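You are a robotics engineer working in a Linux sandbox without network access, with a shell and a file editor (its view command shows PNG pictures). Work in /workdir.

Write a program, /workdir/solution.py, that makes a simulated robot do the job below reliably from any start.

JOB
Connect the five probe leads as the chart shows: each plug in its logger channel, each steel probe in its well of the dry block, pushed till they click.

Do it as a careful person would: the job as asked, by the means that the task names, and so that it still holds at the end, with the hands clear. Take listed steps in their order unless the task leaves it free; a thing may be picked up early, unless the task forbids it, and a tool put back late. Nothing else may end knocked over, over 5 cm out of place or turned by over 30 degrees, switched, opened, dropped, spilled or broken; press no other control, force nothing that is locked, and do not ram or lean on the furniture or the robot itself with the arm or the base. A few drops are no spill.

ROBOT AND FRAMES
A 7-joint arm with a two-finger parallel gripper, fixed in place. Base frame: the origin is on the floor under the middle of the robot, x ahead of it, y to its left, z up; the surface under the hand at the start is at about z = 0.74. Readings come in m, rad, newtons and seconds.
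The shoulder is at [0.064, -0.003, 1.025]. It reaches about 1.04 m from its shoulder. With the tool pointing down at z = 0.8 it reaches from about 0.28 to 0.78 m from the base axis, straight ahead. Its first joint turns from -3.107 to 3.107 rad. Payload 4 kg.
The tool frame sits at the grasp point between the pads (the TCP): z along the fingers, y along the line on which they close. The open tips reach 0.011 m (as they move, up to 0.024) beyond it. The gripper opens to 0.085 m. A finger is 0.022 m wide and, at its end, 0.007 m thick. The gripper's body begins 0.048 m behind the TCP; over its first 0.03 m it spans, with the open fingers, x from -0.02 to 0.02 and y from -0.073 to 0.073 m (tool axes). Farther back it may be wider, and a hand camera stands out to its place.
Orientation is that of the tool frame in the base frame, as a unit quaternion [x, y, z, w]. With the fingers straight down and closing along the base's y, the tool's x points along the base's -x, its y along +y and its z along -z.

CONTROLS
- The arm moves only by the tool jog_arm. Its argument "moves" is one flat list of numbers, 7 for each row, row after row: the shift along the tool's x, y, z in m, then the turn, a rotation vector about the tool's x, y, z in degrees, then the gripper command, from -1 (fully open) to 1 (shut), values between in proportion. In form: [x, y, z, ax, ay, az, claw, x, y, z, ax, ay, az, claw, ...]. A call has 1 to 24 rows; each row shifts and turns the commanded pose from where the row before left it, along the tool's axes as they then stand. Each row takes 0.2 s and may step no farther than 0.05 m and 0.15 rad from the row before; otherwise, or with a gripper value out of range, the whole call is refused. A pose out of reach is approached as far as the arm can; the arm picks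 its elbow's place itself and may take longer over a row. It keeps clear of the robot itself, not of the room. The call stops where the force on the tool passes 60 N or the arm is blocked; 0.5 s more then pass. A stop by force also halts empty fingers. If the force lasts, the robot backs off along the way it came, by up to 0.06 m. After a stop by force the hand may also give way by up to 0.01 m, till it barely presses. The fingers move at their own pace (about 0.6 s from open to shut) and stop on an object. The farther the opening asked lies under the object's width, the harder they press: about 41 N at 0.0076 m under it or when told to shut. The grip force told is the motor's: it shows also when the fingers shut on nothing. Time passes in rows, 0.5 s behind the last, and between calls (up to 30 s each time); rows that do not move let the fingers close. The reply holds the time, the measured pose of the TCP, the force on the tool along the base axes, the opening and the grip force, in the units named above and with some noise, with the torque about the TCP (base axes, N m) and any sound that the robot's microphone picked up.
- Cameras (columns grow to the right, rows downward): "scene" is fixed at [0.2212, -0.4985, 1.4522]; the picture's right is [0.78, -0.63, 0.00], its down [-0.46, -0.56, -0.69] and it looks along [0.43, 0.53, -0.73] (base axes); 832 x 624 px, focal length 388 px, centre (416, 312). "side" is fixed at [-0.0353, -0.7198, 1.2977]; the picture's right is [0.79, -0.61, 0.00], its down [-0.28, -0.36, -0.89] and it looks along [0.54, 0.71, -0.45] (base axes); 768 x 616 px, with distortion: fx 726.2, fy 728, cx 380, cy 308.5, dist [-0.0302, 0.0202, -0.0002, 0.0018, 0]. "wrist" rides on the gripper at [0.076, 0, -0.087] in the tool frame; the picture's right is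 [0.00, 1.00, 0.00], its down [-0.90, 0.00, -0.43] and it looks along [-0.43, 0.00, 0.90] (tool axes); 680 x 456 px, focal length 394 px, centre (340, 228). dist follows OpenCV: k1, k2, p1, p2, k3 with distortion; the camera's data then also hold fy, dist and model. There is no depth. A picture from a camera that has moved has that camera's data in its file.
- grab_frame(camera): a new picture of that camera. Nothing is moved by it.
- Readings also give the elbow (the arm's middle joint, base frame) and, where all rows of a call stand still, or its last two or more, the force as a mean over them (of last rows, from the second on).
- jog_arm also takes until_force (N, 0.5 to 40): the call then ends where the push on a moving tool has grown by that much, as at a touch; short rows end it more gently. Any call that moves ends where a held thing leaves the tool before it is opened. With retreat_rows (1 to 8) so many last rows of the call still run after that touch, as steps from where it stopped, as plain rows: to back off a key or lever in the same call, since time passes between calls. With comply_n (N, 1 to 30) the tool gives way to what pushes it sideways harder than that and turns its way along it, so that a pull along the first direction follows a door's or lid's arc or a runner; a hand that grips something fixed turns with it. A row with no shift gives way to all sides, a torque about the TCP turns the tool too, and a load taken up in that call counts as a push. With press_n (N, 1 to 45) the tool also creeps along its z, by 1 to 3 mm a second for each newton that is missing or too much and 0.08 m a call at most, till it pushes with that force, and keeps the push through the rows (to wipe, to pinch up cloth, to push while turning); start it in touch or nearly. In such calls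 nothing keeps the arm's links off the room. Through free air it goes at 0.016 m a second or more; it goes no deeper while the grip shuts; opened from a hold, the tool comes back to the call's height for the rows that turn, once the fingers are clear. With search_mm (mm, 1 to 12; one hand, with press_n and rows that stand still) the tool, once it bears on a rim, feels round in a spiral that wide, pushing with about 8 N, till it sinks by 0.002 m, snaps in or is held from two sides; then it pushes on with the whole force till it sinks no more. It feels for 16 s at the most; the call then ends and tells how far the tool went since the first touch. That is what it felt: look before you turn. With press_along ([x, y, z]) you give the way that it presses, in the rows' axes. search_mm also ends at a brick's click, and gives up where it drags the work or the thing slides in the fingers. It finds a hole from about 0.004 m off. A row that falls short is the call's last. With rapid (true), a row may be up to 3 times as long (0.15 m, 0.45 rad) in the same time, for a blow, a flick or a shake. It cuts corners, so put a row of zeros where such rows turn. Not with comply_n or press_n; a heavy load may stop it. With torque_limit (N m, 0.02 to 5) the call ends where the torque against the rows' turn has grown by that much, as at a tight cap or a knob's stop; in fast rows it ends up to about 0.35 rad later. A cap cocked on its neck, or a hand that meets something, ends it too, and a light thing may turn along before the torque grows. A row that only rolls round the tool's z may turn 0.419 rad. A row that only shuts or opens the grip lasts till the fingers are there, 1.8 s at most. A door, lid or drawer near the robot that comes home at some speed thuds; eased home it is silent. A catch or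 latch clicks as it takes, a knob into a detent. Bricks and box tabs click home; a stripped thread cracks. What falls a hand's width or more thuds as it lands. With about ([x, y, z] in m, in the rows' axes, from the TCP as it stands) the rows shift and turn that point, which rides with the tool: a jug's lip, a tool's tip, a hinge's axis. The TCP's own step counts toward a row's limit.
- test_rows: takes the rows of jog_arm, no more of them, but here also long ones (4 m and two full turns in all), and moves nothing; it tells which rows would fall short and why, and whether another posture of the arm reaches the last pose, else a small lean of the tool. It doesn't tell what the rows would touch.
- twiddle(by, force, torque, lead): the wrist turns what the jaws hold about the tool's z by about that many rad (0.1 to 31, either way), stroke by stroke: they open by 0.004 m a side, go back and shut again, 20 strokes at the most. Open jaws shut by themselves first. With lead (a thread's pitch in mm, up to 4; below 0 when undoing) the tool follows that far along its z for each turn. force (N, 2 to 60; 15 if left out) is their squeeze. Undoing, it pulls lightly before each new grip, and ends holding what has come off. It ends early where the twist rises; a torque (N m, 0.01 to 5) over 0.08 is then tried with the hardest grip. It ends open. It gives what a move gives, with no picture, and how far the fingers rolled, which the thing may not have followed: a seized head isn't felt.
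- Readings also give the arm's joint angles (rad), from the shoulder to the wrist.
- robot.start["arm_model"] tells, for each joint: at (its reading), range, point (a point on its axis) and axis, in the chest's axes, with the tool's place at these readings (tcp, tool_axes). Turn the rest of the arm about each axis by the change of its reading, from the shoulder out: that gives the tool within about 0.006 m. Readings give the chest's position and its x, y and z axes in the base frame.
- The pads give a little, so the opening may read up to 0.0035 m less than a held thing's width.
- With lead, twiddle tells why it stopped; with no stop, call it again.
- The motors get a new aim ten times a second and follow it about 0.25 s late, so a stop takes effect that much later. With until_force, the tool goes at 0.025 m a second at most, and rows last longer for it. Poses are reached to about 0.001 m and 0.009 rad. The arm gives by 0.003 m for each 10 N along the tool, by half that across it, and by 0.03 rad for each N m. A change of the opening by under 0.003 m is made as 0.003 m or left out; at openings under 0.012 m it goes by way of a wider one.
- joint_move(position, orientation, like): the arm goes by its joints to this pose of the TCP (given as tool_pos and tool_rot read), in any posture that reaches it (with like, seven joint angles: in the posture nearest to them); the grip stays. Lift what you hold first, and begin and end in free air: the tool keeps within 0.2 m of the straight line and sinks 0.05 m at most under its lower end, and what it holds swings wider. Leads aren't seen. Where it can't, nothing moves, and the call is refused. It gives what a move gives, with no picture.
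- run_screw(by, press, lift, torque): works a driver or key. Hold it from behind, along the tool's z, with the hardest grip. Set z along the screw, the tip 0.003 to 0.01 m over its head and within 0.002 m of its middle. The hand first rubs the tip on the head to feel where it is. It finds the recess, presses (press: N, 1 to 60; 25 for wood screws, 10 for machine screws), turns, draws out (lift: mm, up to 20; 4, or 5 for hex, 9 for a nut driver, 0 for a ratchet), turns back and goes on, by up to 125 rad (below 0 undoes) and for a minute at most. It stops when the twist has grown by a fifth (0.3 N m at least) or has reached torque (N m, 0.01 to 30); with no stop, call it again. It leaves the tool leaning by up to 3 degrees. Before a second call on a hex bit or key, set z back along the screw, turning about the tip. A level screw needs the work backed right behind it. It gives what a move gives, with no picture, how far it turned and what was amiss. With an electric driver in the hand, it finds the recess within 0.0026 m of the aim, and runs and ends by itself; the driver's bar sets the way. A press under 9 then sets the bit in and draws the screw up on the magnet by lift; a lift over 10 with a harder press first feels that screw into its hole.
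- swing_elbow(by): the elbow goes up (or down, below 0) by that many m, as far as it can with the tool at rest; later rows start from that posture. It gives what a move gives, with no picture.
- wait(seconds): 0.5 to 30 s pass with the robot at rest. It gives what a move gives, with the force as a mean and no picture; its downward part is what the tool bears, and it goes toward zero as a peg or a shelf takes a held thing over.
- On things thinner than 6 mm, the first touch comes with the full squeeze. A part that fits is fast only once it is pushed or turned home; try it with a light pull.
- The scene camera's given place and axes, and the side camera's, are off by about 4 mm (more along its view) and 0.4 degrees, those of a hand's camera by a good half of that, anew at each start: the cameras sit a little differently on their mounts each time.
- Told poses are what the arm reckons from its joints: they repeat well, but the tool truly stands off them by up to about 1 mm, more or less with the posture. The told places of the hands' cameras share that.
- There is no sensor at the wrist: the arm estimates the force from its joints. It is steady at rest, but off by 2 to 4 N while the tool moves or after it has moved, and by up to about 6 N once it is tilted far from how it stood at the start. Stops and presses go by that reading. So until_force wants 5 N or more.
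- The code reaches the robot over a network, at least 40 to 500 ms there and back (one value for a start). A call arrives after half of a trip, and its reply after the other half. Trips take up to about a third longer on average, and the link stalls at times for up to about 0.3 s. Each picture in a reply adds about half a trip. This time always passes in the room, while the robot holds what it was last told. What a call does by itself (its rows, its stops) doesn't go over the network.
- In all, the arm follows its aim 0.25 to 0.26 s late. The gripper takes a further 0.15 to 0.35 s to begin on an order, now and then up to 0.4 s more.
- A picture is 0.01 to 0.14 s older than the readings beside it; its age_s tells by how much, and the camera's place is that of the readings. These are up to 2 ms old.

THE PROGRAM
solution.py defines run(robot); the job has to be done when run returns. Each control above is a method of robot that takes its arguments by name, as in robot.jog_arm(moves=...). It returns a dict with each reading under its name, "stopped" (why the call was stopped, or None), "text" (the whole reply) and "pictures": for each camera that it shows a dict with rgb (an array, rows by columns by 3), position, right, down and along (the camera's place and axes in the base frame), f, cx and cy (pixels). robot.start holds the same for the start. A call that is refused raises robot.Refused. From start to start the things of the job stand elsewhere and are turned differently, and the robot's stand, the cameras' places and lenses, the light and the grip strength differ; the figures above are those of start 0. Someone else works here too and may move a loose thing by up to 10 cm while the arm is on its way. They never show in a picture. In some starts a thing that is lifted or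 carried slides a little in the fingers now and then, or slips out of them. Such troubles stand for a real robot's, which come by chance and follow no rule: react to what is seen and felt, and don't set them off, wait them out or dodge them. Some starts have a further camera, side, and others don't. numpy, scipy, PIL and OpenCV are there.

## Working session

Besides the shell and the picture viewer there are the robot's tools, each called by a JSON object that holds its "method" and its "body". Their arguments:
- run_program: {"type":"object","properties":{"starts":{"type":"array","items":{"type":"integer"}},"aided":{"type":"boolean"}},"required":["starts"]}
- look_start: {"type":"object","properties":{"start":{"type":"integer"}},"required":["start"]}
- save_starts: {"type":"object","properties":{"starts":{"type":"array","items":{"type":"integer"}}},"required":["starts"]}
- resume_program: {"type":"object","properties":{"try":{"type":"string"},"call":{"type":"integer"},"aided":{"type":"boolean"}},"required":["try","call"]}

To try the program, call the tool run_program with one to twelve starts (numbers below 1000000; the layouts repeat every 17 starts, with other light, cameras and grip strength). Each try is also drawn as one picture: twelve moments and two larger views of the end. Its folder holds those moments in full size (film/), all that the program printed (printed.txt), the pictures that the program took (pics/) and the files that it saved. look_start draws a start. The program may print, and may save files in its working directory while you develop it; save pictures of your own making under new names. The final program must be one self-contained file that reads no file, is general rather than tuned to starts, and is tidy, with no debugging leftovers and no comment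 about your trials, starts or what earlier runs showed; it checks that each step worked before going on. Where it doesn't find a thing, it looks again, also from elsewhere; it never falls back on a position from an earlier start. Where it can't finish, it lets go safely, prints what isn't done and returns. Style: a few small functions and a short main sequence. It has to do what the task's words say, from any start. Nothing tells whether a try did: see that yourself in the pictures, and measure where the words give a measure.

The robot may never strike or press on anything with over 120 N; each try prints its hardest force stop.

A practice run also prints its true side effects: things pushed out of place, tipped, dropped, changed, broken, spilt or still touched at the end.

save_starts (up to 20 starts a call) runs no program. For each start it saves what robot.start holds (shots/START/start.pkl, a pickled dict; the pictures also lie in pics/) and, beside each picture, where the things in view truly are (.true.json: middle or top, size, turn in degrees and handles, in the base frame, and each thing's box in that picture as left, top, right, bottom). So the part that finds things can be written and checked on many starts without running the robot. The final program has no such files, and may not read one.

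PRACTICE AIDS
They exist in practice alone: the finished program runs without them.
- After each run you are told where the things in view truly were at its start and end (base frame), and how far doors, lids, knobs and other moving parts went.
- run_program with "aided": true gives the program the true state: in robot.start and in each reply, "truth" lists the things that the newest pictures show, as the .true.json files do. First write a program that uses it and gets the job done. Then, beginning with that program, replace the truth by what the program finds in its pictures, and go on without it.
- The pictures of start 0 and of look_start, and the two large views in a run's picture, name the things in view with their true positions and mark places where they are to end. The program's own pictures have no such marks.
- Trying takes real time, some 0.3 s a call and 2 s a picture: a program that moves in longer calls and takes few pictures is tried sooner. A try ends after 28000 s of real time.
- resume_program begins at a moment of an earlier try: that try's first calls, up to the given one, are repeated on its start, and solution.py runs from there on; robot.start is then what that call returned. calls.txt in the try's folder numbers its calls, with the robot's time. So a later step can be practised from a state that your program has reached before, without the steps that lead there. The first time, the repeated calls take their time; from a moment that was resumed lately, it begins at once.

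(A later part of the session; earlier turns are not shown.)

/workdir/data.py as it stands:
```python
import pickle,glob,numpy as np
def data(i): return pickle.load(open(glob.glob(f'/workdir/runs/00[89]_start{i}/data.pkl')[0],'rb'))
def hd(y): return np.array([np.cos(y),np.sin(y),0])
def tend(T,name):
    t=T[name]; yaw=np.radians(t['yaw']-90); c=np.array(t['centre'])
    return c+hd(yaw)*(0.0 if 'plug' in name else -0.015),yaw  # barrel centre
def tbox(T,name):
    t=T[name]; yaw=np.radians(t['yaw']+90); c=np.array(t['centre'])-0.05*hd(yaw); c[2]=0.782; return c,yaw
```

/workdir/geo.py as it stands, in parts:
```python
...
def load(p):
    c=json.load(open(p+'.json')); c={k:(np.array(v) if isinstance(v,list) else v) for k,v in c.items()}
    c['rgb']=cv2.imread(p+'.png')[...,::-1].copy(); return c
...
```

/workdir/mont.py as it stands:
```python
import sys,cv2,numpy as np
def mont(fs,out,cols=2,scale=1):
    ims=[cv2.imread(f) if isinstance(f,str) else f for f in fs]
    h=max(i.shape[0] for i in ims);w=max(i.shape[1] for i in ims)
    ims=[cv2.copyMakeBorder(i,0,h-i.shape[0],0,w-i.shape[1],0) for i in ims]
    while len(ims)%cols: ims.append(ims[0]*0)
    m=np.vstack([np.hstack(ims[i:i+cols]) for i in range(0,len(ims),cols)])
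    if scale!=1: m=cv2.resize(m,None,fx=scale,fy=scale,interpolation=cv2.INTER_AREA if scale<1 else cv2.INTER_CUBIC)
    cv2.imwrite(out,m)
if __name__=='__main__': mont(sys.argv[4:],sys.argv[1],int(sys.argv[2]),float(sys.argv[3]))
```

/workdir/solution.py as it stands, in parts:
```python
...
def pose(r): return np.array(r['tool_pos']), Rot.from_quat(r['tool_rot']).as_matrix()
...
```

View /workdir/v/a.png

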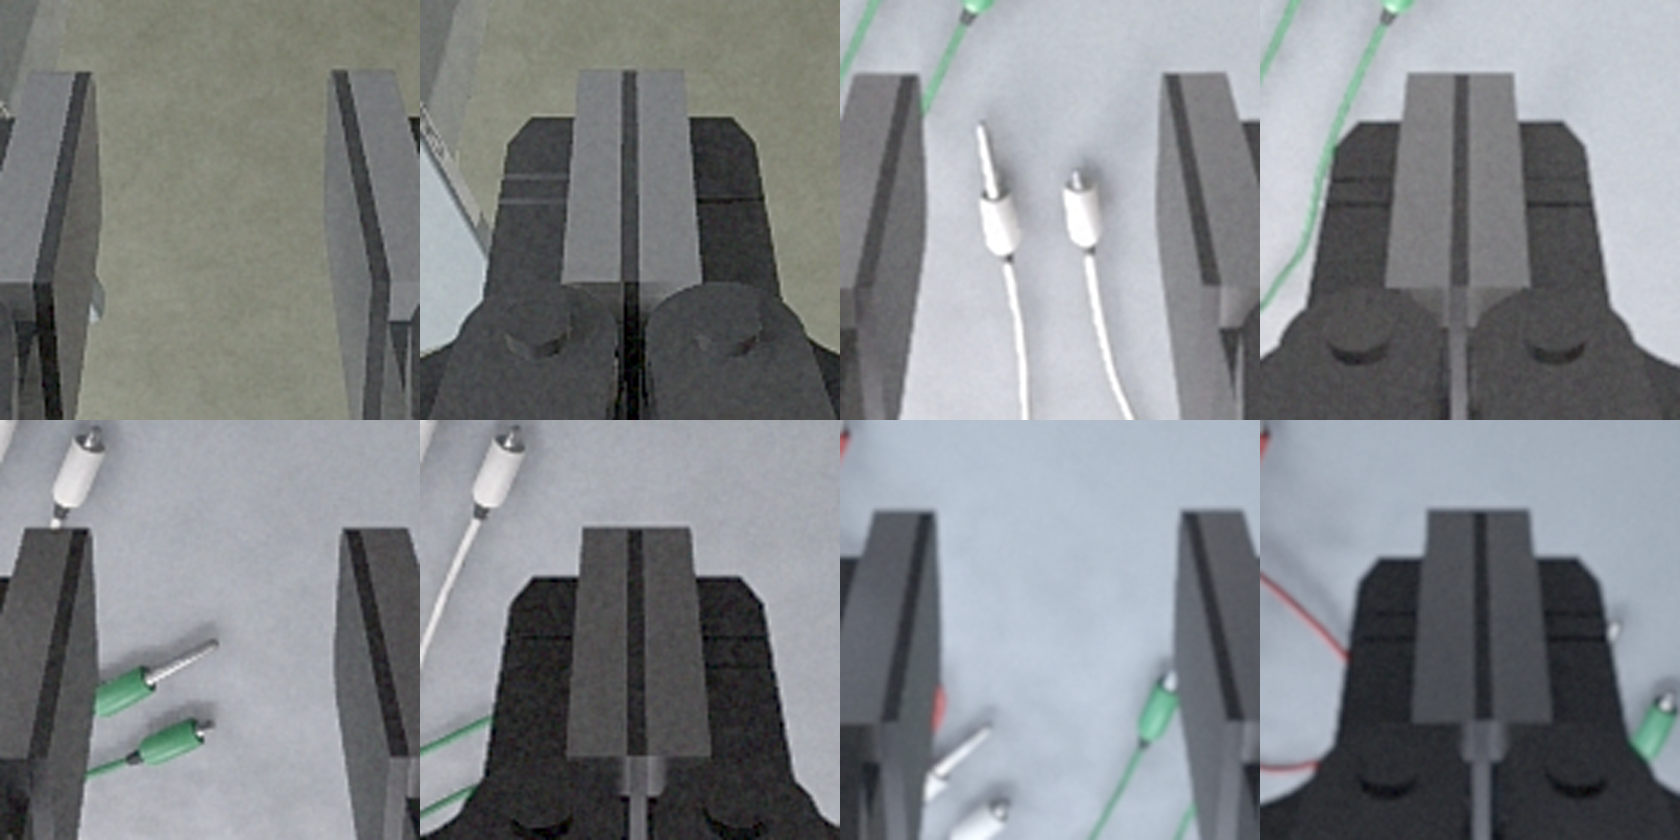

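```bash
mkdir -p /workdir/src; cd /workdir; cat > src/a_base.py <<'E'
"""Connects five probe leads: each plug to its logger channel, each probe to its dry block well.

The hand camera finds the two boxes and the lead ends. An end is gripped by its barrel from above, with the
camera on the cable side, so that pin and socket can both be seen between the fingers.
Lengths are in metres and angles in radians.
"""
from dataclasses import dataclass, replace
from itertools import combinations, permutations

import cv2
import numpy as np
from scipy.ndimage import map_coordinates
from scipy.optimize import least_squares, minimize
from scipy.spatial.transform import Rotation

TABLE = 0.74
UP = np.array([0.0, 0.0, 1.0])
COLOURS = ("red", "yellow", "green", "blue", "white")

BARREL_LENGTH, BARREL_RADIUS, BOOT_LENGTH, PIN_RADIUS = 0.030, 0.007, 0.010, 0.003
PIN_LENGTH = {"plug": 0.010, "probe": 0.040}
CABLE_LENGTH, CABLE_RADIUS = 0.44, 0.00175

BOX_WIDTH, BOX_DEPTH = 0.2, 0.1
BOX_HEIGHT = {"plug": 0.087, "probe": 0.102}
SOCKET_Z, SOCKET_PITCH, SOCKET_RADIUS = TABLE + 0.042, 0.04, 0.0032

FINGER_REACH = 0.024
CAMERA_PLACE = np.array([0.0755, 0.0, -0.0868])
CAMERA_AXES = np.array([[0.0, 1.0, 0.0], [-0.90283, 0.0, -0.43], [-0.43, 0.0, 0.90283]])


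# ---------------------------------------------------------------- geometry

def unit(v):
    return v / np.linalg.norm(v, axis=-1, keepdims=True)


def heading(yaw, pitch=0.0):
    return np.array([np.cos(yaw) * np.cos(pitch), np.sin(yaw) * np.cos(pitch), np.sin(pitch)])


def left_of(yaw):
    return heading(yaw + np.pi / 2)


def yaw_of(v):
    return np.arctan2(v[1], v[0])


def nearest_turn(angle, to):
    return to + (angle - to + np.pi) % (2 * np.pi) - np.pi


def at_height(point, z):
    return np.array([point[0], point[1], z])


def flat_distance(a, b):
    return np.linalg.norm((np.asarray(a) - b)[..., :2], axis=-1)


def sample(image, uv):
    return map_coordinates(image, [uv[..., 1], uv[..., 0]], order=1, mode="nearest")


def blur(image, sigma):
    return cv2.GaussianBlur(image, (0, 0), sigma)


def ramp(x, low, high):
    return np.clip((x - low) / (high - low), 0, 1)


def climb(score, start, steps):
    """The nearby maximum of score, and the score there."""
    start, steps = np.asarray(start, float), np.asarray(steps, float)
    simplex = np.vstack([np.zeros(len(steps)), np.eye(len(steps))])
    best = minimize(lambda u: -score(start + u * steps), simplex[0], method="Nelder-Mead",
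                    options={"initial_simplex": simplex, "xatol": 0.02, "fatol": 1e-4})
    return start + best.x * steps, -best.fun
E
cat > src/b_view.py <<'E'
# ---------------------------------------------------------------- pictures

class View:
    """A picture of the hand camera, with the tool's pose and the camera's corrected pose."""

    def __init__(self, picture, opening, mount=np.zeros(4)):
        self.rgb = picture["rgb"].astype(np.float32)
        self.grey = self.rgb.mean(axis=2)
        self.opening = opening
        self.f, self.centre = picture["f"], np.array([picture["cx"], picture["cy"]]) - 0.5
        told = np.array([picture["right"], picture["down"], picture["along"]])
        self.tool_axes = Rotation.from_matrix(told.T @ CAMERA_AXES).as_matrix()
        self.tool_place = picture["position"] - self.tool_axes @ CAMERA_PLACE
        self.set_mount(mount)

    def set_mount(self, mount):
        """mount: the camera's shift in the tool frame and its roll."""
        self.place = self.from_tool(CAMERA_PLACE + mount[:3])
        self.axes = Rotation.from_rotvec([0, 0, mount[3]]).as_matrix() @ CAMERA_AXES @ self.tool_axes.T

    def from_tool(self, points):
        return self.tool_place + points @ self.tool_axes.T

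    def project(self, points):
        q = (points - self.place) @ self.axes.T
        return q[..., :2] / np.maximum(q[..., 2:], 1e-3) * self.f + self.centre

    def ray(self, uv):
        xy = (np.asarray(uv, float) - self.centre) / self.f
        return np.concatenate([xy, np.ones_like(xy[..., :1])], axis=-1) @ self.axes

    def on_level(self, uv, z):
        ray = self.ray(uv)
        return self.place + ray * (z - self.place[2]) / np.minimum(ray[..., 2:], -1e-3)

    def pixels_per_metre(self, point):
        return self.f / ((point - self.place) @ self.axes[2])

    def contains(self, uv, margin=0):
        return np.all((uv >= margin) & (uv <= np.array(self.grey.shape[::-1]) - 1 - margin), axis=-1)


def finger_edges(opening):
    """Points on the pads' outline as the hand camera sees it, and the outward direction at each (tool frame)."""
    tip = np.interp(opening, [0.026, 0.085], [FINGER_REACH, 0.011])
    inner, points, outward = opening / 2, [], []
    for side in (-1, 1):
        for a, b, out in (((0.011, inner + 0.001, tip), (0.011, inner + 0.0065, tip), (1, 0, 1)),
                          ((0.008, inner, tip), (-0.010, inner, tip), (0, -1, 0)),
                          ((-0.011, inner, tip - 0.002), (-0.011, inner, tip - 0.03), (0, -1, 0))):
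            points.append(np.linspace(a, b, 20) * [1, side, 1])
            outward.append(np.tile(unit(np.array(out, float)) * [1, side, 1], (20, 1)))
    return np.vstack(points), np.vstack(outward)


def calibrate(views):
    """The camera's true seat on the hand, from where the dark fingers show against the table."""
    edges = [finger_edges(v.opening) for v in views]
    mount = np.zeros(4)
    for sigma in (6, 3, 1.5, 0.8):
        images = [blur(np.log(v.grey + 20), sigma) for v in views]

        def contrast(m):
            total = 0
            for view, image, (points, outward) in zip(views, images, edges):
                view.set_mount(m)
                step = outward * sigma * 0.0003
                outside, inside = (sample(image, view.project(view.from_tool(points + s))) for s in (step, -step))
                total += np.mean(outside - inside)
            return total - 0.001 * np.sum((m / [0.003, 0.003, 0.003, 0.004]) ** 2)

        mount, _ = climb(contrast, mount, np.array([0.0004, 0.0004, 0.0004, 0.001]) * sigma)
    return mount
E
cat > build.py <<'E'
import glob,sys
def source(): return '\n\n\n'.join(open(f).read().strip('\n') for f in sorted(glob.glob('/workdir/src/*.py')))+'\n'
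if __name__=='__main__':
    s=source()
    for f in sys.argv[1:]: s+='\n\n'+open(f).read()
    open('/workdir/solution.py','w').write(s)
E
cat > S.py <<'E'
from build import source
open('/workdir/_s.py','w').write(source())
from _s import *
np.set_printoptions(precision=4,suppress=True,linewidth=200)
E
cat > t_cal.py <<'E'
from S import *
from data import *
from mont import mont
L=[];M={}
for i in range(17):
    d=data(i); o=d['out']
    A=[View(x['pic'],x['last']['opening']) for x in o if x['tag']=='over'][1:3]
    B=[View(x['pic'],x['last']['opening']) for x in o if x['tag'] in ('red plug','blue probe','yellow plug')]
    ma=calibrate(A[:1]); mb=calibrate(B[:1]); mc=calibrate(B[1:2]); m=calibrate(A+B); M[i]=m
    print(i,(ma*1000).round(1),(mb*1000).round(1),(mc*1000).round(1),(m*1000).round(1))
    if i in (0,12):
      for v in (A[0],B[0]):
        v.set_mount(m); uv=v.project(v.from_tool(finger_edges(v.opening)[0]))
        im=cv2.resize(v.rgb[240:456,130:550,::-1].astype('u1'),None,fx=2,fy=2,interpolation=cv2.INTER_CUBIC)
        for p in uv[::2]: cv2.circle(im,tuple(((p-[130,240]+.5)*2-.5).round().astype(int)),1,(0,0,255),-1)
        L.append(im)
mont(L,'v/a.png',2); pickle.dump(M,open('mounts.pkl','wb')); print(np.mean(list(M.values()),0)*1000,np.std(list(M.values()),0)*1000)
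E
python3 t_cal.py
```

```text
0 [-0.4  0.5 -0.5 -4.3] [ 0.4 -0.3 -1.5  7.1] [-1.5  0.1  2.6 -8.8] [-1.5 -0.1  1.2 -3.2]
1 [ 2.3 -2.8  0.6  0. ] [ 2.2 -2.   0.4 -6.2] [ 0.3 -2.2 -0.2  0.7] [ 1.1 -2.2  2.3  1.1]
2 [ 2.8 -2.7  0.8 -1.6] [ 1.1 -2.  -0.4 -1.8] [ 3.1 -2.   0.7 -4.6] [ 1.5 -2.   2.4 -2.1]
3 [ -1.5   1.2   0.5 -18.9] [  8.8   3.  -15.9   0. ] [-1.2  1.   3.1 -4.7] [-3.1  1.   0.7 -4.7]
4 [1.3 3.4 5.4 0. ] [ 8.4  4.2 -6.2  2.4] [-0.9  2.6  4.7  0.8] [0.  2.7 7.1 0.8]
5 [ 0.2  0.9  2.6 -0. ] [ 4.   2.4 -4.   1.8] [ 0.1  1.7  1.9 -8.1] [ 1.   1.6  1.3 -0.1]
6 [ 0.1 -0.8  6.2  0. ] [ 1.2 -0.7  4.3  7.3] [ 1.4 -0.5  4.6 -8.5] [ 0.1 -0.7  6.  -0.7]
7 [-0.3 -0.   6.   2.1] [-1.6  0.8  4.2 -1.2] [ 0.4  0.9  4.1 -7.7] [-1.6  0.7  7.9  2.2]
8 [  0.4   1.3  -1.4 -18.3] [ 3.   0.2 -3.6  5.6] [ 0.7  0.5  0.8 -7. ] [ 0.5  0.3  0.  -1.2]
9 [ 2.6 -2.5  1.3 -3.3] [-6.1 -1.3 -2.1  4.2] [  2.9  -1.8   2.5 -17.2] [ 2.6 -2.4  1.3 -3.9]
10 [ 1.6 -0.6 -2.4 -4.8] [-0.1  0.1 -4.2 -3.5] [ 2.1  0.1 -3.1 -5. ] [ 2.5  0.2 -3.9 -6.4]
11 [ 2.6  2.1  1.5 -0.7] [ 0.8  1.5  0.5 -1. ] [ 1.7  1.9  4.  -9.2] [ 2.7  1.1  0.1 14.1]
12 [ 1.4 -1.7  0.4  0. ] [ 0.9 -0.9  1.3  3. ] [-0.9 -0.8  0.7 -1.1] [ 0.1 -0.9  2.3 -0.9]
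13 [1.4 0.1 1.7 3.1] [  2.3  -0.3  -0.  -10.4] [ 1.1 -0.3  1.9 -4.1] [ 2.2 -0.5  0.5  1.9]
14 [-1.5 -0.8  5.8 -3. ] [-3.9 -1.7  5.   0.8] [ -2.8  -1.2   7.7 -10.9] [-2.8 -1.7  7.3  2.1]
15 [ 0.4 -0.7 -2.  -0. ] [-1.3 -0.1 -2.9  0.6] [-1.3 -0.1 -3.   0.2] [ 1.2 -0.1 -3.3 -0.4]
16 [ 2.3 -2.2  1.6 -5.1] [ 3.  -1.8  0.7  8.3] [ 0.1 -1.6  0.7 -1.7] [ 3.2 -1.5  0.1 -3.6]
[ 0.5795 -0.265   1.962  -0.2893] [1.848 1.391 3.297 4.356]
```

View /workdir/v/a.png

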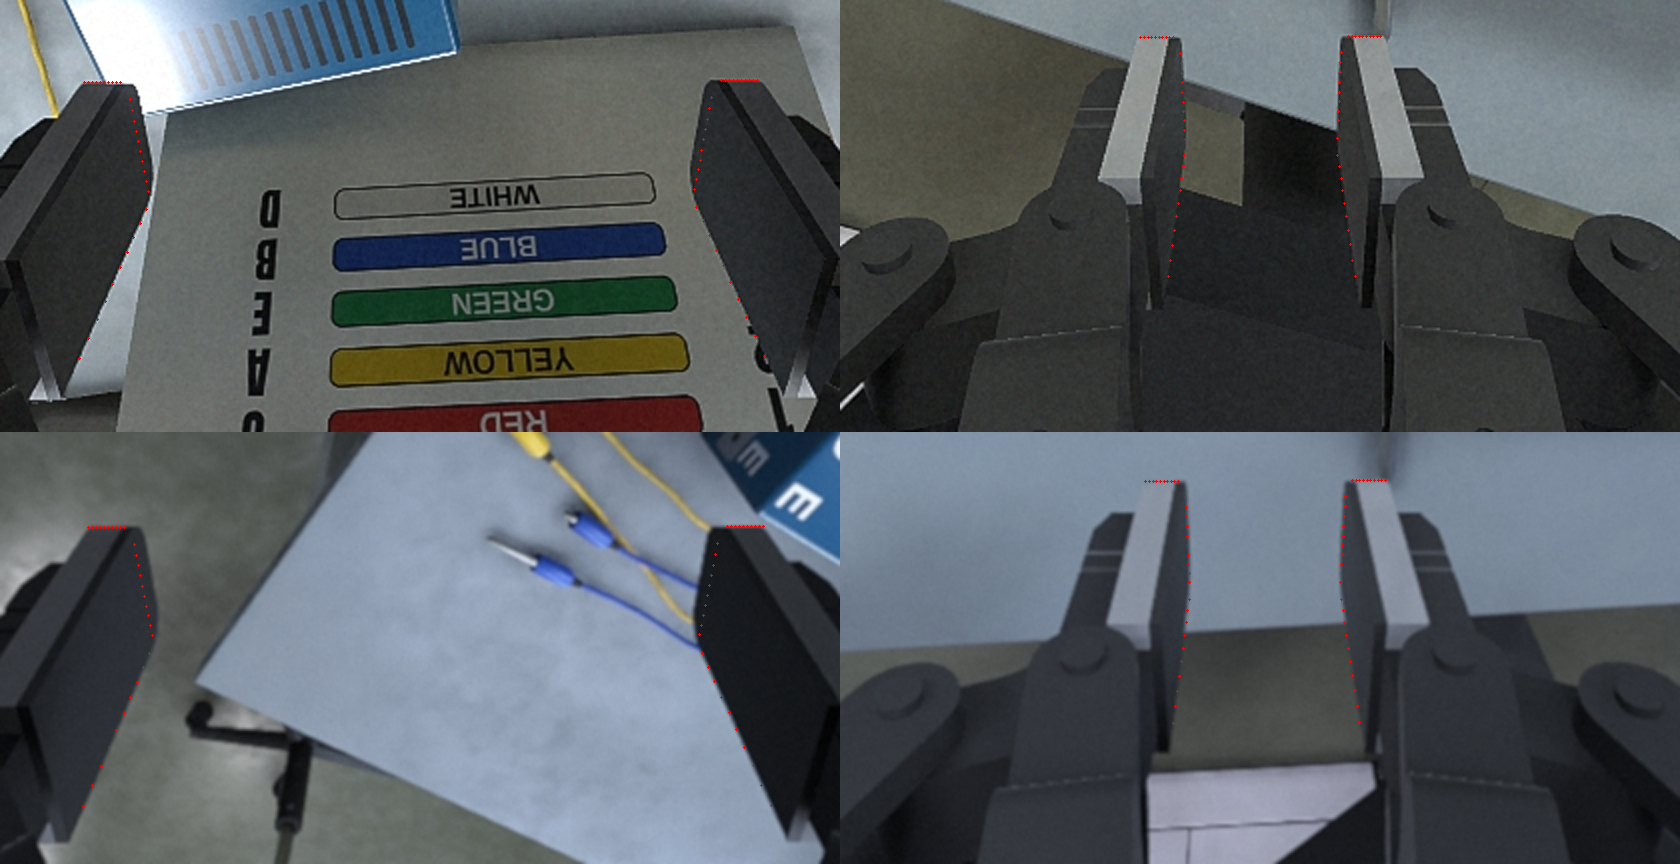

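```bash
cd /workdir; cat > t_col.py <<'E'
from S import *
from data import *
import collections
M=pickle.load(open('mounts.pkl','rb'))
R=collections.defaultdict(list)
for i in range(17):
    d=data(i);T=d['T']
    for o in d['out']:
        if o['tag']=='fing': continue
        v=View(o['pic'],o['last']['opening'],M[i]*[1,1,0.5,0]); b=blur(v.rgb,1)
        def col(P):
            uv=v.project(P)
            if not v.contains(uv,5) or uv[1]>250: return None
            return b[int(uv[1]+.5),int(uv[0]+.5)]
        (a,ya),(c,yc)=tbox(T,'probe logger'),tbox(T,'dry block')
        tb=[col(at_height(tend(T,n)[0]+s*0.02*left_of(tend(T,n)[1]),0.74)) for n in T if n.endswith(('plug','probe')) for s in (-1,1)]
        tb=[t for t in tb if t is not None]
        if len(tb)<4: continue
        t=np.median(tb,0); R['table'].append(t); R['t%d'%i].append(t)
        for n in T:
            if n.endswith(('plug','probe')):
                x=col(tend(T,n)[0]+UP*0.003)
                if x is not None: R[n.split()[0]].append(x/t)
        for n,P in (('bfront',c+UP*0.05+left_of(yc)*0.02),('btop',c+UP*0.06+heading(yc)*0.036),('ltop',a+UP*0.045+heading(ya)*0.036),('lfront',a+UP*0.03+left_of(ya)*0.02),('strip',c+left_of(yc)*0.02)):
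            x=col(P)
            if x is not None: R[n].append(x/t)
print([np.median(R['t%d'%i],0).round().astype(int).tolist() for i in range(17)])
for k,x in R.items():
    if k[1].isdigit(): continue
    x=np.array(x)+1e-2; f=np.c_[np.log(x[:,0]/x[:,1]),np.log(x[:,2]/x[:,1]),x.max(1)]
    print(k,len(x),'r/g',np.percentile(f[:,0],[5,25,50,75,95]).round(2),'b/g',np.percentile(f[:,1],[5,25,50,75,95]).round(2),'max',np.percentile(f[:,2],[5,25,50,75,95]).round(2))
E
python3 t_col.py
```

```text
[[125, 135, 141], [86, 92, 97], [103, 110, 125], [127, 132, 140], [102, 110, 123], [93, 104, 119], [99, 103, 111], [124, 132, 151], [118, 129, 139], [124, 133, 146], [103, 101, 102], [97, 105, 115], [111, 122, 139], [97, 101, 107], [114, 126, 138], [126, 135, 144], [97, 106, 116]]
table 180 r/g [-0.11 -0.09 -0.07 -0.05  0.02] b/g [0.02 0.06 0.08 0.11 0.14] max [ 90.9  110.81 124.23 140.27 154.88]
yellow 115 r/g [0.18 0.2  0.21 0.23 0.24] b/g [-1.56 -1.41 -1.13 -1.   -0.83] max [1.56 1.83 1.97 2.09 2.32]
bfront 39 r/g [-0.89 -0.72 -0.61 -0.5  -0.3 ] b/g [0.18 0.25 0.28 0.32 0.35] max [0.37 0.41 0.46 0.5  0.59]
btop 14 r/g [-1.27 -0.62 -0.37 -0.08 -0.04] b/g [0.06 0.1  0.23 0.3  0.35] max [1.1  1.14 1.23 1.61 1.87]
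strip 62 r/g [-0.22 -0.04 -0.01  0.    0.03] b/g [-0.04  0.    0.03  0.05  0.21] max [0.4  0.44 0.48 0.54 0.92]
red 168 r/g [0.84 0.97 1.03 1.2  1.29] b/g [-0.12 -0.09 -0.06 -0.04 -0.02] max [1.22 1.45 1.59 1.7  1.98]
white 142 r/g [0.04 0.05 0.07 0.07 0.09] b/g [-0.1  -0.07 -0.06 -0.05 -0.04] max [1.81 1.91 2.01 2.12 2.26]
ltop 22 r/g [0.03 0.04 0.04 0.05 0.06] b/g [-0.06 -0.04 -0.03 -0.03 -0.02] max [1.8  1.86 1.92 2.02 2.36]
lfront 50 r/g [-0.01  0.01  0.02  0.04  0.07] b/g [-0.05 -0.03 -0.01  0.    0.03] max [0.48 0.6  0.68 0.76 1.63]
green 86 r/g [-1.03 -0.97 -0.9  -0.73 -0.62] b/g [-0.55 -0.53 -0.51 -0.44 -0.39] max [0.99 1.12 1.17 1.25 1.34]
blue 63 r/g [-0.51 -0.47 -0.41 -0.34 -0.2 ] b/g [0.48 0.6  0.63 0.65 0.69] max [1.26 1.46 1.51 1.59 1.79]
```

```bash
cd /workdir; cat > src/b_view.py <<'E'
# ---------------------------------------------------------------- pictures

@dataclass
class Lens:
    """What is learnt about the hand camera: its shift and turn on the mount, and the colour of the table in it."""
    mount: np.ndarray
    table_colour: np.ndarray


class View:
    """A picture of the hand camera, with the tool's pose."""
    HUES = {"red": (30, 18), "yellow": (76, 14), "green": (168, 25), "blue": (256, 11), "teal": (233, 10)}

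    def __init__(self, picture, lens):
        self.rgb = picture["rgb"].astype(np.float32)
        self.grey = self.rgb.mean(axis=2)
        self.f, self.centre = picture["f"], np.array([picture["cx"], picture["cy"]]) - 0.5
        told = np.array([picture["right"], picture["down"], picture["along"]])
        self.tool_axes = Rotation.from_matrix(told.T @ CAMERA_AXES).as_matrix()
        self.tool_place = picture["position"] - self.tool_axes @ CAMERA_PLACE
        self.use(lens)

    def use(self, lens):
        self.lens, self.masks = lens, {}
        self.place = self.from_tool(CAMERA_PLACE + lens.mount[:3])
        self.axes = Rotation.from_rotvec(lens.mount[3:]).as_matrix() @ CAMERA_AXES @ self.tool_axes.T
        return self

    def from_tool(self, points):
        return self.tool_place + points @ self.tool_axes.T

    def project(self, points):
        q = (points - self.place) @ self.axes.T
        return q[..., :2] / np.maximum(q[..., 2:], 1e-3) * self.f + self.centre

    def ray(self, uv):
        xy = (np.asarray(uv, float) - self.centre) / self.f
        return np.concatenate([xy, np.ones_like(xy[..., :1])], axis=-1) @ self.axes

    def on_level(self, uv, z):
        ray = self.ray(uv)
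        return self.place + ray * (z - self.place[2]) / np.minimum(ray[..., 2:], -1e-3)

    def pixels_per_metre(self, point):
        return self.f / ((point - self.place) @ self.axes[2])

    def contains(self, uv, margin=0):
        return np.all((uv >= margin) & (uv <= np.array(self.grey.shape[::-1]) - 1 - margin), axis=-1)

    def warp(self, image, points):
        """The image's values at a grid of points in the room; zero outside the picture."""
        uv = self.project(points).astype(np.float32)
        return cv2.remap(image, uv[..., 0], uv[..., 1], cv2.INTER_LINEAR)

    def hue_and_saturation(self):
        if "hue" not in self.masks:
            r, g, b = np.moveaxis(blur(self.rgb, 0.7) / self.lens.table_colour.astype(np.float32), 2, 0)
            u, v = r - g, (r + g - 2 * b) / 3 ** 0.5
            self.masks["hue"] = np.degrees(np.arctan2(v, u)), np.hypot(u, v) / (r + g + b + 0.15)
        return self.masks["hue"]

    def mask(self, colour):
        """How much each pixel shows that colour, from 0 to 1."""
        if colour not in self.masks:
            hue, saturation = self.hue_and_saturation()
            middle, width = self.HUES[colour]
            off = np.abs((hue - middle + 180) % 360 - 180)
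            self.masks[colour] = ramp(saturation, 0.07, 0.22) * ramp(off, width + 5, width - 5)
        return self.masks[colour]


def table_colour(views):
    """The typical colour of the greyish, well lit pixels."""
    rgb = np.vstack([blur(v.rgb, 2)[:270:4, ::4].reshape(-1, 3) for v in views])
    grey = rgb.mean(axis=1)
    return np.median(rgb[(grey > 75) & (grey < 190) & (np.ptp(rgb, axis=1) < 0.35 * grey)], axis=0)


def grid(origin, across, along, half_across, half_along, step):
    """Points in rows and columns round origin; columns run across."""
    a, b = (np.arange(-round(h / step), round(h / step) + 1) * step for h in (half_across, half_along))
    return origin + a[None, :, None] * across + b[:, None, None] * along
E
cat > src/c_boxes.py <<'E'
# ---------------------------------------------------------------- the logger and the dry block

@dataclass
class Box:
    """The logger (takes plugs) or the dry block (takes probes): its middle socket and the way that pins go in."""
    takes: str
    middle: np.ndarray
    yaw: float

    def socket(self, index):
        return self.middle + np.multiply.outer(2 - np.asarray(index), left_of(self.yaw)) * SOCKET_PITCH

    def moved(self, change):
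        return Box(self.takes, self.middle + [change[0], change[1], 0], self.yaw + change[2])

    def corners(self, margin=0.0):
        return np.array([at_height(self.middle + heading(self.yaw) * a + left_of(self.yaw) * b, z)
                         for a in (-margin, BOX_DEPTH + margin)
                         for b in (-BOX_WIDTH / 2 - margin, BOX_WIDTH / 2 + margin)
                         for z in (TABLE, TABLE + BOX_HEIGHT[self.takes] + margin)])

    def distance(self, points):
        offset = points - self.middle
        gaps = np.stack([np.abs(offset @ heading(self.yaw) - BOX_DEPTH / 2) - BOX_DEPTH / 2,
                         np.abs(offset @ left_of(self.yaw)) - BOX_WIDTH / 2,
                         points[..., 2] - TABLE - BOX_HEIGHT[self.takes]], axis=-1)
        return np.linalg.norm(np.maximum(gaps, 0), axis=-1) + np.minimum(gaps.max(axis=-1), 0)


def find_teal_patch(views):
    """Roughly where the dry block stands, or None."""
    points = grid(np.array([0.3, 0.1, TABLE + 0.07]), heading(0), left_of(0), 0.6, 0.8, 0.005)
    teal = blur(sum(v.warp(v.mask("teal"), points) for v in views), 8) * (flat_distance(points, 0) < 0.85)
    return points.reshape(-1, 3)[teal.argmax()] if teal.max() > 0.2 else None


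def hole_map(view, points, step):
    """How much each point of a level grid looks like a dark spot with a plain, lighter ring round it."""
    image = blur(view.warp(view.grey, points), 0.0008 / step)
    turns = np.arange(12) * np.pi / 6
    shifts = np.round(0.0058 / step * np.c_[np.cos(turns), np.sin(turns)]).astype(int)
    ring = np.array([np.roll(image, s, axis=(0, 1)) for s in shifts])
    low, high = ring.min(axis=0), ring.max(axis=0)
    return np.clip((low - image - 0.3 * (high - low)) / (low + 10), 0, 0.2)


def find_socket_row(views, takes, near, radius):
    """The box whose five sockets show best within radius of near, or None."""
    step = 0.001
    points = grid(at_height(near, SOCKET_Z), heading(0), left_of(0), radius + 0.1, radius + 0.1, step)
    spots = [blur(cv2.dilate(hole_map(v, points, step), np.ones((5, 5))), 1.2) for v in views]
    spots = np.max(spots, axis=0) + np.mean(spots, axis=0)
    allowed = flat_distance(points, near) < radius
    best, found = 0.3, None
    for yaw in yaw_of(near) + np.radians(np.arange(-60, 60)):
        shifts = np.round(np.outer(np.arange(-2, 3), left_of(yaw)[1::-1]) * SOCKET_PITCH / step).astype(int)
        votes = sum(np.sqrt(np.roll(spots, s, axis=(0, 1)) * 0.1) for s in shifts) * allowed
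        if votes.max() > best:
            best, found = votes.max(), Box(takes, points.reshape(-1, 3)[votes.argmax()], yaw)
    return found


def find_hole(view, place, yaw, reach):
    """The pixel of the empty socket that lies within reach of place, or None."""
    step, rim = 0.00025, 0.0055
    points = grid(place, left_of(yaw), UP, rim + reach, rim + reach, step)
    if not view.contains(view.project(points)).all():
        return None
    radii = np.linalg.norm(grid(np.zeros(3), heading(0), UP, rim, rim, step), axis=2)
    disc = blur(np.float32(radii > SOCKET_RADIUS), 0.7 / view.pixels_per_metre(place) / step)
    match = cv2.matchTemplate(blur(view.warp(view.grey, points), 1), disc, cv2.TM_CCOEFF_NORMED)
    row, column = np.unravel_index(match.argmax(), match.shape)
    if match.max() < 0.75 or not (0 < row < len(match) - 1 and 0 < column < len(match) - 1):
        return None
    near = match[row - 1:row + 2, column - 1:column + 2]
    peak = [index + (a - c) / (2 * (a - 2 * b + c)) for index, (a, b, c) in ((column, near[1]), (row, near[:, 1]))]
    across, up = (np.array(peak) - (len(match) - 1) / 2) * step
    return view.project(place + across * left_of(yaw) + up * UP)


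def sightings(views, box, reach):
    """(view, socket number, pixel) for each empty socket that a view shows from in front."""
    found = []
    for view in views:
        for index in range(5):
            if unit(box.socket(index) - view.place) @ heading(box.yaw) > 0.35:
                pixel = find_hole(view, box.socket(index), box.yaw, reach)
                if pixel is not None:
                    found.append((view, index, pixel))
    return found


def adjust(boxes, seen, lens):
    """The boxes' poses and the camera's seat that explain the sightings (one list a box) best."""
    def unpack(x):
        return [box.moved(x[6 + 3 * i:9 + 3 * i]) for i, box in enumerate(boxes)], replace(lens, mount=x[:6])

    def misses(x):
        trial_boxes, trial_lens = unpack(x)
        pixels = [view.use(trial_lens).project(box.socket(index)) - pixel
                  for box, found in zip(trial_boxes, seen) for view, index, pixel in found]
        return np.concatenate(pixels + [x[:3] / 0.003, x[3:6] / 0.003])

    return unpack(least_squares(misses, np.r_[lens.mount, np.zeros(3 * len(boxes))], loss="soft_l1", x_scale=0.001).x)
E
cat > t_box.py <<'E'
from S import *
from data import *
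import time
M=pickle.load(open('mounts.pkl','rb')); out={}
for i in range(17):
    t0=time.time()
    d=data(i);T=d['T'];o=d['out']; lens=Lens(np.zeros(6),np.ones(3))
    V=[View(x['pic'],lens) for x in o]; tags=[x['tag'] for x in o]
    over=V[:4]; lens.table_colour=table_colour(over)
    p=find_teal_patch(over)
    F=[v for v,t in zip(V,tags) if t in('probe logger','dry block')]
    b=find_socket_row(F,'probe',p-0.05*unit(p*[1,1,0]),0.09)
    a=find_socket_row(F,'plug',b.middle+left_of(b.yaw)*0.22,0.12)
    boxes=[a,b]
    for reach in (0.006,0.003):
        seen=[sightings(F+over,x,reach) for x in boxes]
        boxes,lens=adjust(boxes,seen,lens)
        for v in V: v.use(lens)
    res=np.array([v.project(x.socket(k))-px for x,s in zip(boxes,seen) for v,k,px in s])
    e=[]
    for x,n in zip(boxes,('probe logger','dry block')):
        c,y=tbox(T,n); dd=x.middle-c; e+=[dd@heading(y)*1000,dd@left_of(y)*1000,np.degrees(x.yaw-y)]
    print(i,np.round(e,1),[len(s) for s in seen],'rms',res.std(0).round(2),'m',(lens.mount*1000).round(1),'fing',(M[i][:3]*1000).round(1),round(time.time()-t0,1))
    out[i]=(lens.mount,lens.table_colour,[(x.takes,x.middle,x.yaw) for x in boxes])
pickle.dump(out,open('cal.pkl','wb'))
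E
python3 t_box.py
```

```text
0 [-0.8  0.9  0.6 -0.6  0.8  0.4] [16, 17] rms [0.18 0.21] m [-0.5  0.7 -1.7  3.9 -0.2 -3. ] fing [-1.5 -0.1  1.2] 0.9
1 [-0.3  0.6 -0.2 -0.3  1.3  0.2] [23, 26] rms [0.14 0.18] m [ 1.  -1.9 -1.3 -2.6  1.6  1.3] fing [ 1.1 -2.2  2.3] 1.0
2 [-0.1  0.9 -0.3  0.1  0.1  0.4] [16, 13] rms [0.23 0.16] m [ 2.4 -1.9 -1.6 -2.8 -3.8 -1. ] fing [ 1.5 -2.   2.4] 0.8
3 [-0.4 -0.3  0.5  0.3  0.3  0.1] [23, 23] rms [0.19 0.16] m [-2.4  2.3  0.  -2.5  2.1 -4. ] fing [-3.1  1.   0.7] 0.9
4 [-0.7 -0.2 -0.2 -1.6  0.5 -0.5] [19, 14] rms [0.14 0.11] m [ 0.9  2.7  3.2 -0.6  1.1 -0.2] fing [0.  2.7 7.1] 0.9
5 [-0.7 -0.3  0.1 -0.9 -0.2  0.3] [18, 20] rms [0.18 0.45] m [-0.8  0.5  0.4 -0.8 -1.6  1.2] fing [1.  1.6 1.3] 0.9
6 [ 0.2  0.8 -0.4 -0.5 -0.1  0.5] [24, 19] rms [0.14 0.14] m [-0.3 -0.9  2.5 -0.6 -0.9  0.6] fing [ 0.1 -0.7  6. ] 0.9
7 [-0.5  0.2 -0.3 -1.   0.4 -0.4] [23, 28] rms [0.11 0.11] m [-1.8 -0.2  4.  -1.2 -2.8  0.6] fing [-1.6  0.7  7.9] 0.9
8 [-0.5 -0.   0.3 -0.5  0.4 -0.3] [24, 26] rms [0.16 0.12] m [ 0.7  0.8 -3.7  3.   1.1  0.5] fing [0.5 0.3 0. ] 1.0
9 [-0.1  1.1 -0.3  0.   0.2  0.4] [23, 27] rms [0.19 0.16] m [ 2.  -2.7 -2.  -3.4 -5.2 -3. ] fing [ 2.6 -2.4  1.3] 1.0
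10 [-0.5  1.9 -0.3 -0.6  0.9  0.6] [18, 23] rms [0.18 0.07] m [ 0.8  0.8 -4.1 -0.3 -3.5 -1.4] fing [ 2.5  0.2 -3.9] 0.8
11 [-0.2  1.1  0.   0.2  1.5  0.1] [22, 23] rms [0.15 0.11] m [ 2.2  2.3  0.1  3.3 -1.  -0.6] fing [2.7 1.1 0.1] 1.0
12 [-1.6  1.7  0.   0.1  1.7  0.4] [24, 26] rms [0.18 0.18] m [ 0.3 -0.1 -2.  -2.4 -3.2  1. ] fing [ 0.1 -0.9  2.3] 1.0
13 [-0.6 -1.2 -0.1 -0.9 -1.5  0.3] [14, 10] rms [0.24 0.09] m [-0.2 -1.3  0.3 -0.7 -1.1  0.5] fing [ 2.2 -0.5  0.5] 0.7
14 [ 0.5  0.3  0.1  0.6  0.9 -0.6] [23, 24] rms [0.17 0.19] m [-3.6 -1.1  3.8 -0.1  3.1  0.9] fing [-2.8 -1.7  7.3] 0.9
15 [-0.7 -1.3 -0.5 -0.1 -1.4  0.2] [19, 12] rms [0.14 0.16] m [-1.1 -0.6 -3.2  3.1 -1.3 -0.2] fing [ 1.2 -0.1 -3.3] 0.8
16 [-0.5  1.1 -0.2  0.3  1.7 -0.4] [21, 26] rms [0.16 0.09] m [ 1.4 -0.1  0.5 -0.3  0.4 -1.9] fing [ 3.2 -1.5  0.1] 0.9
```

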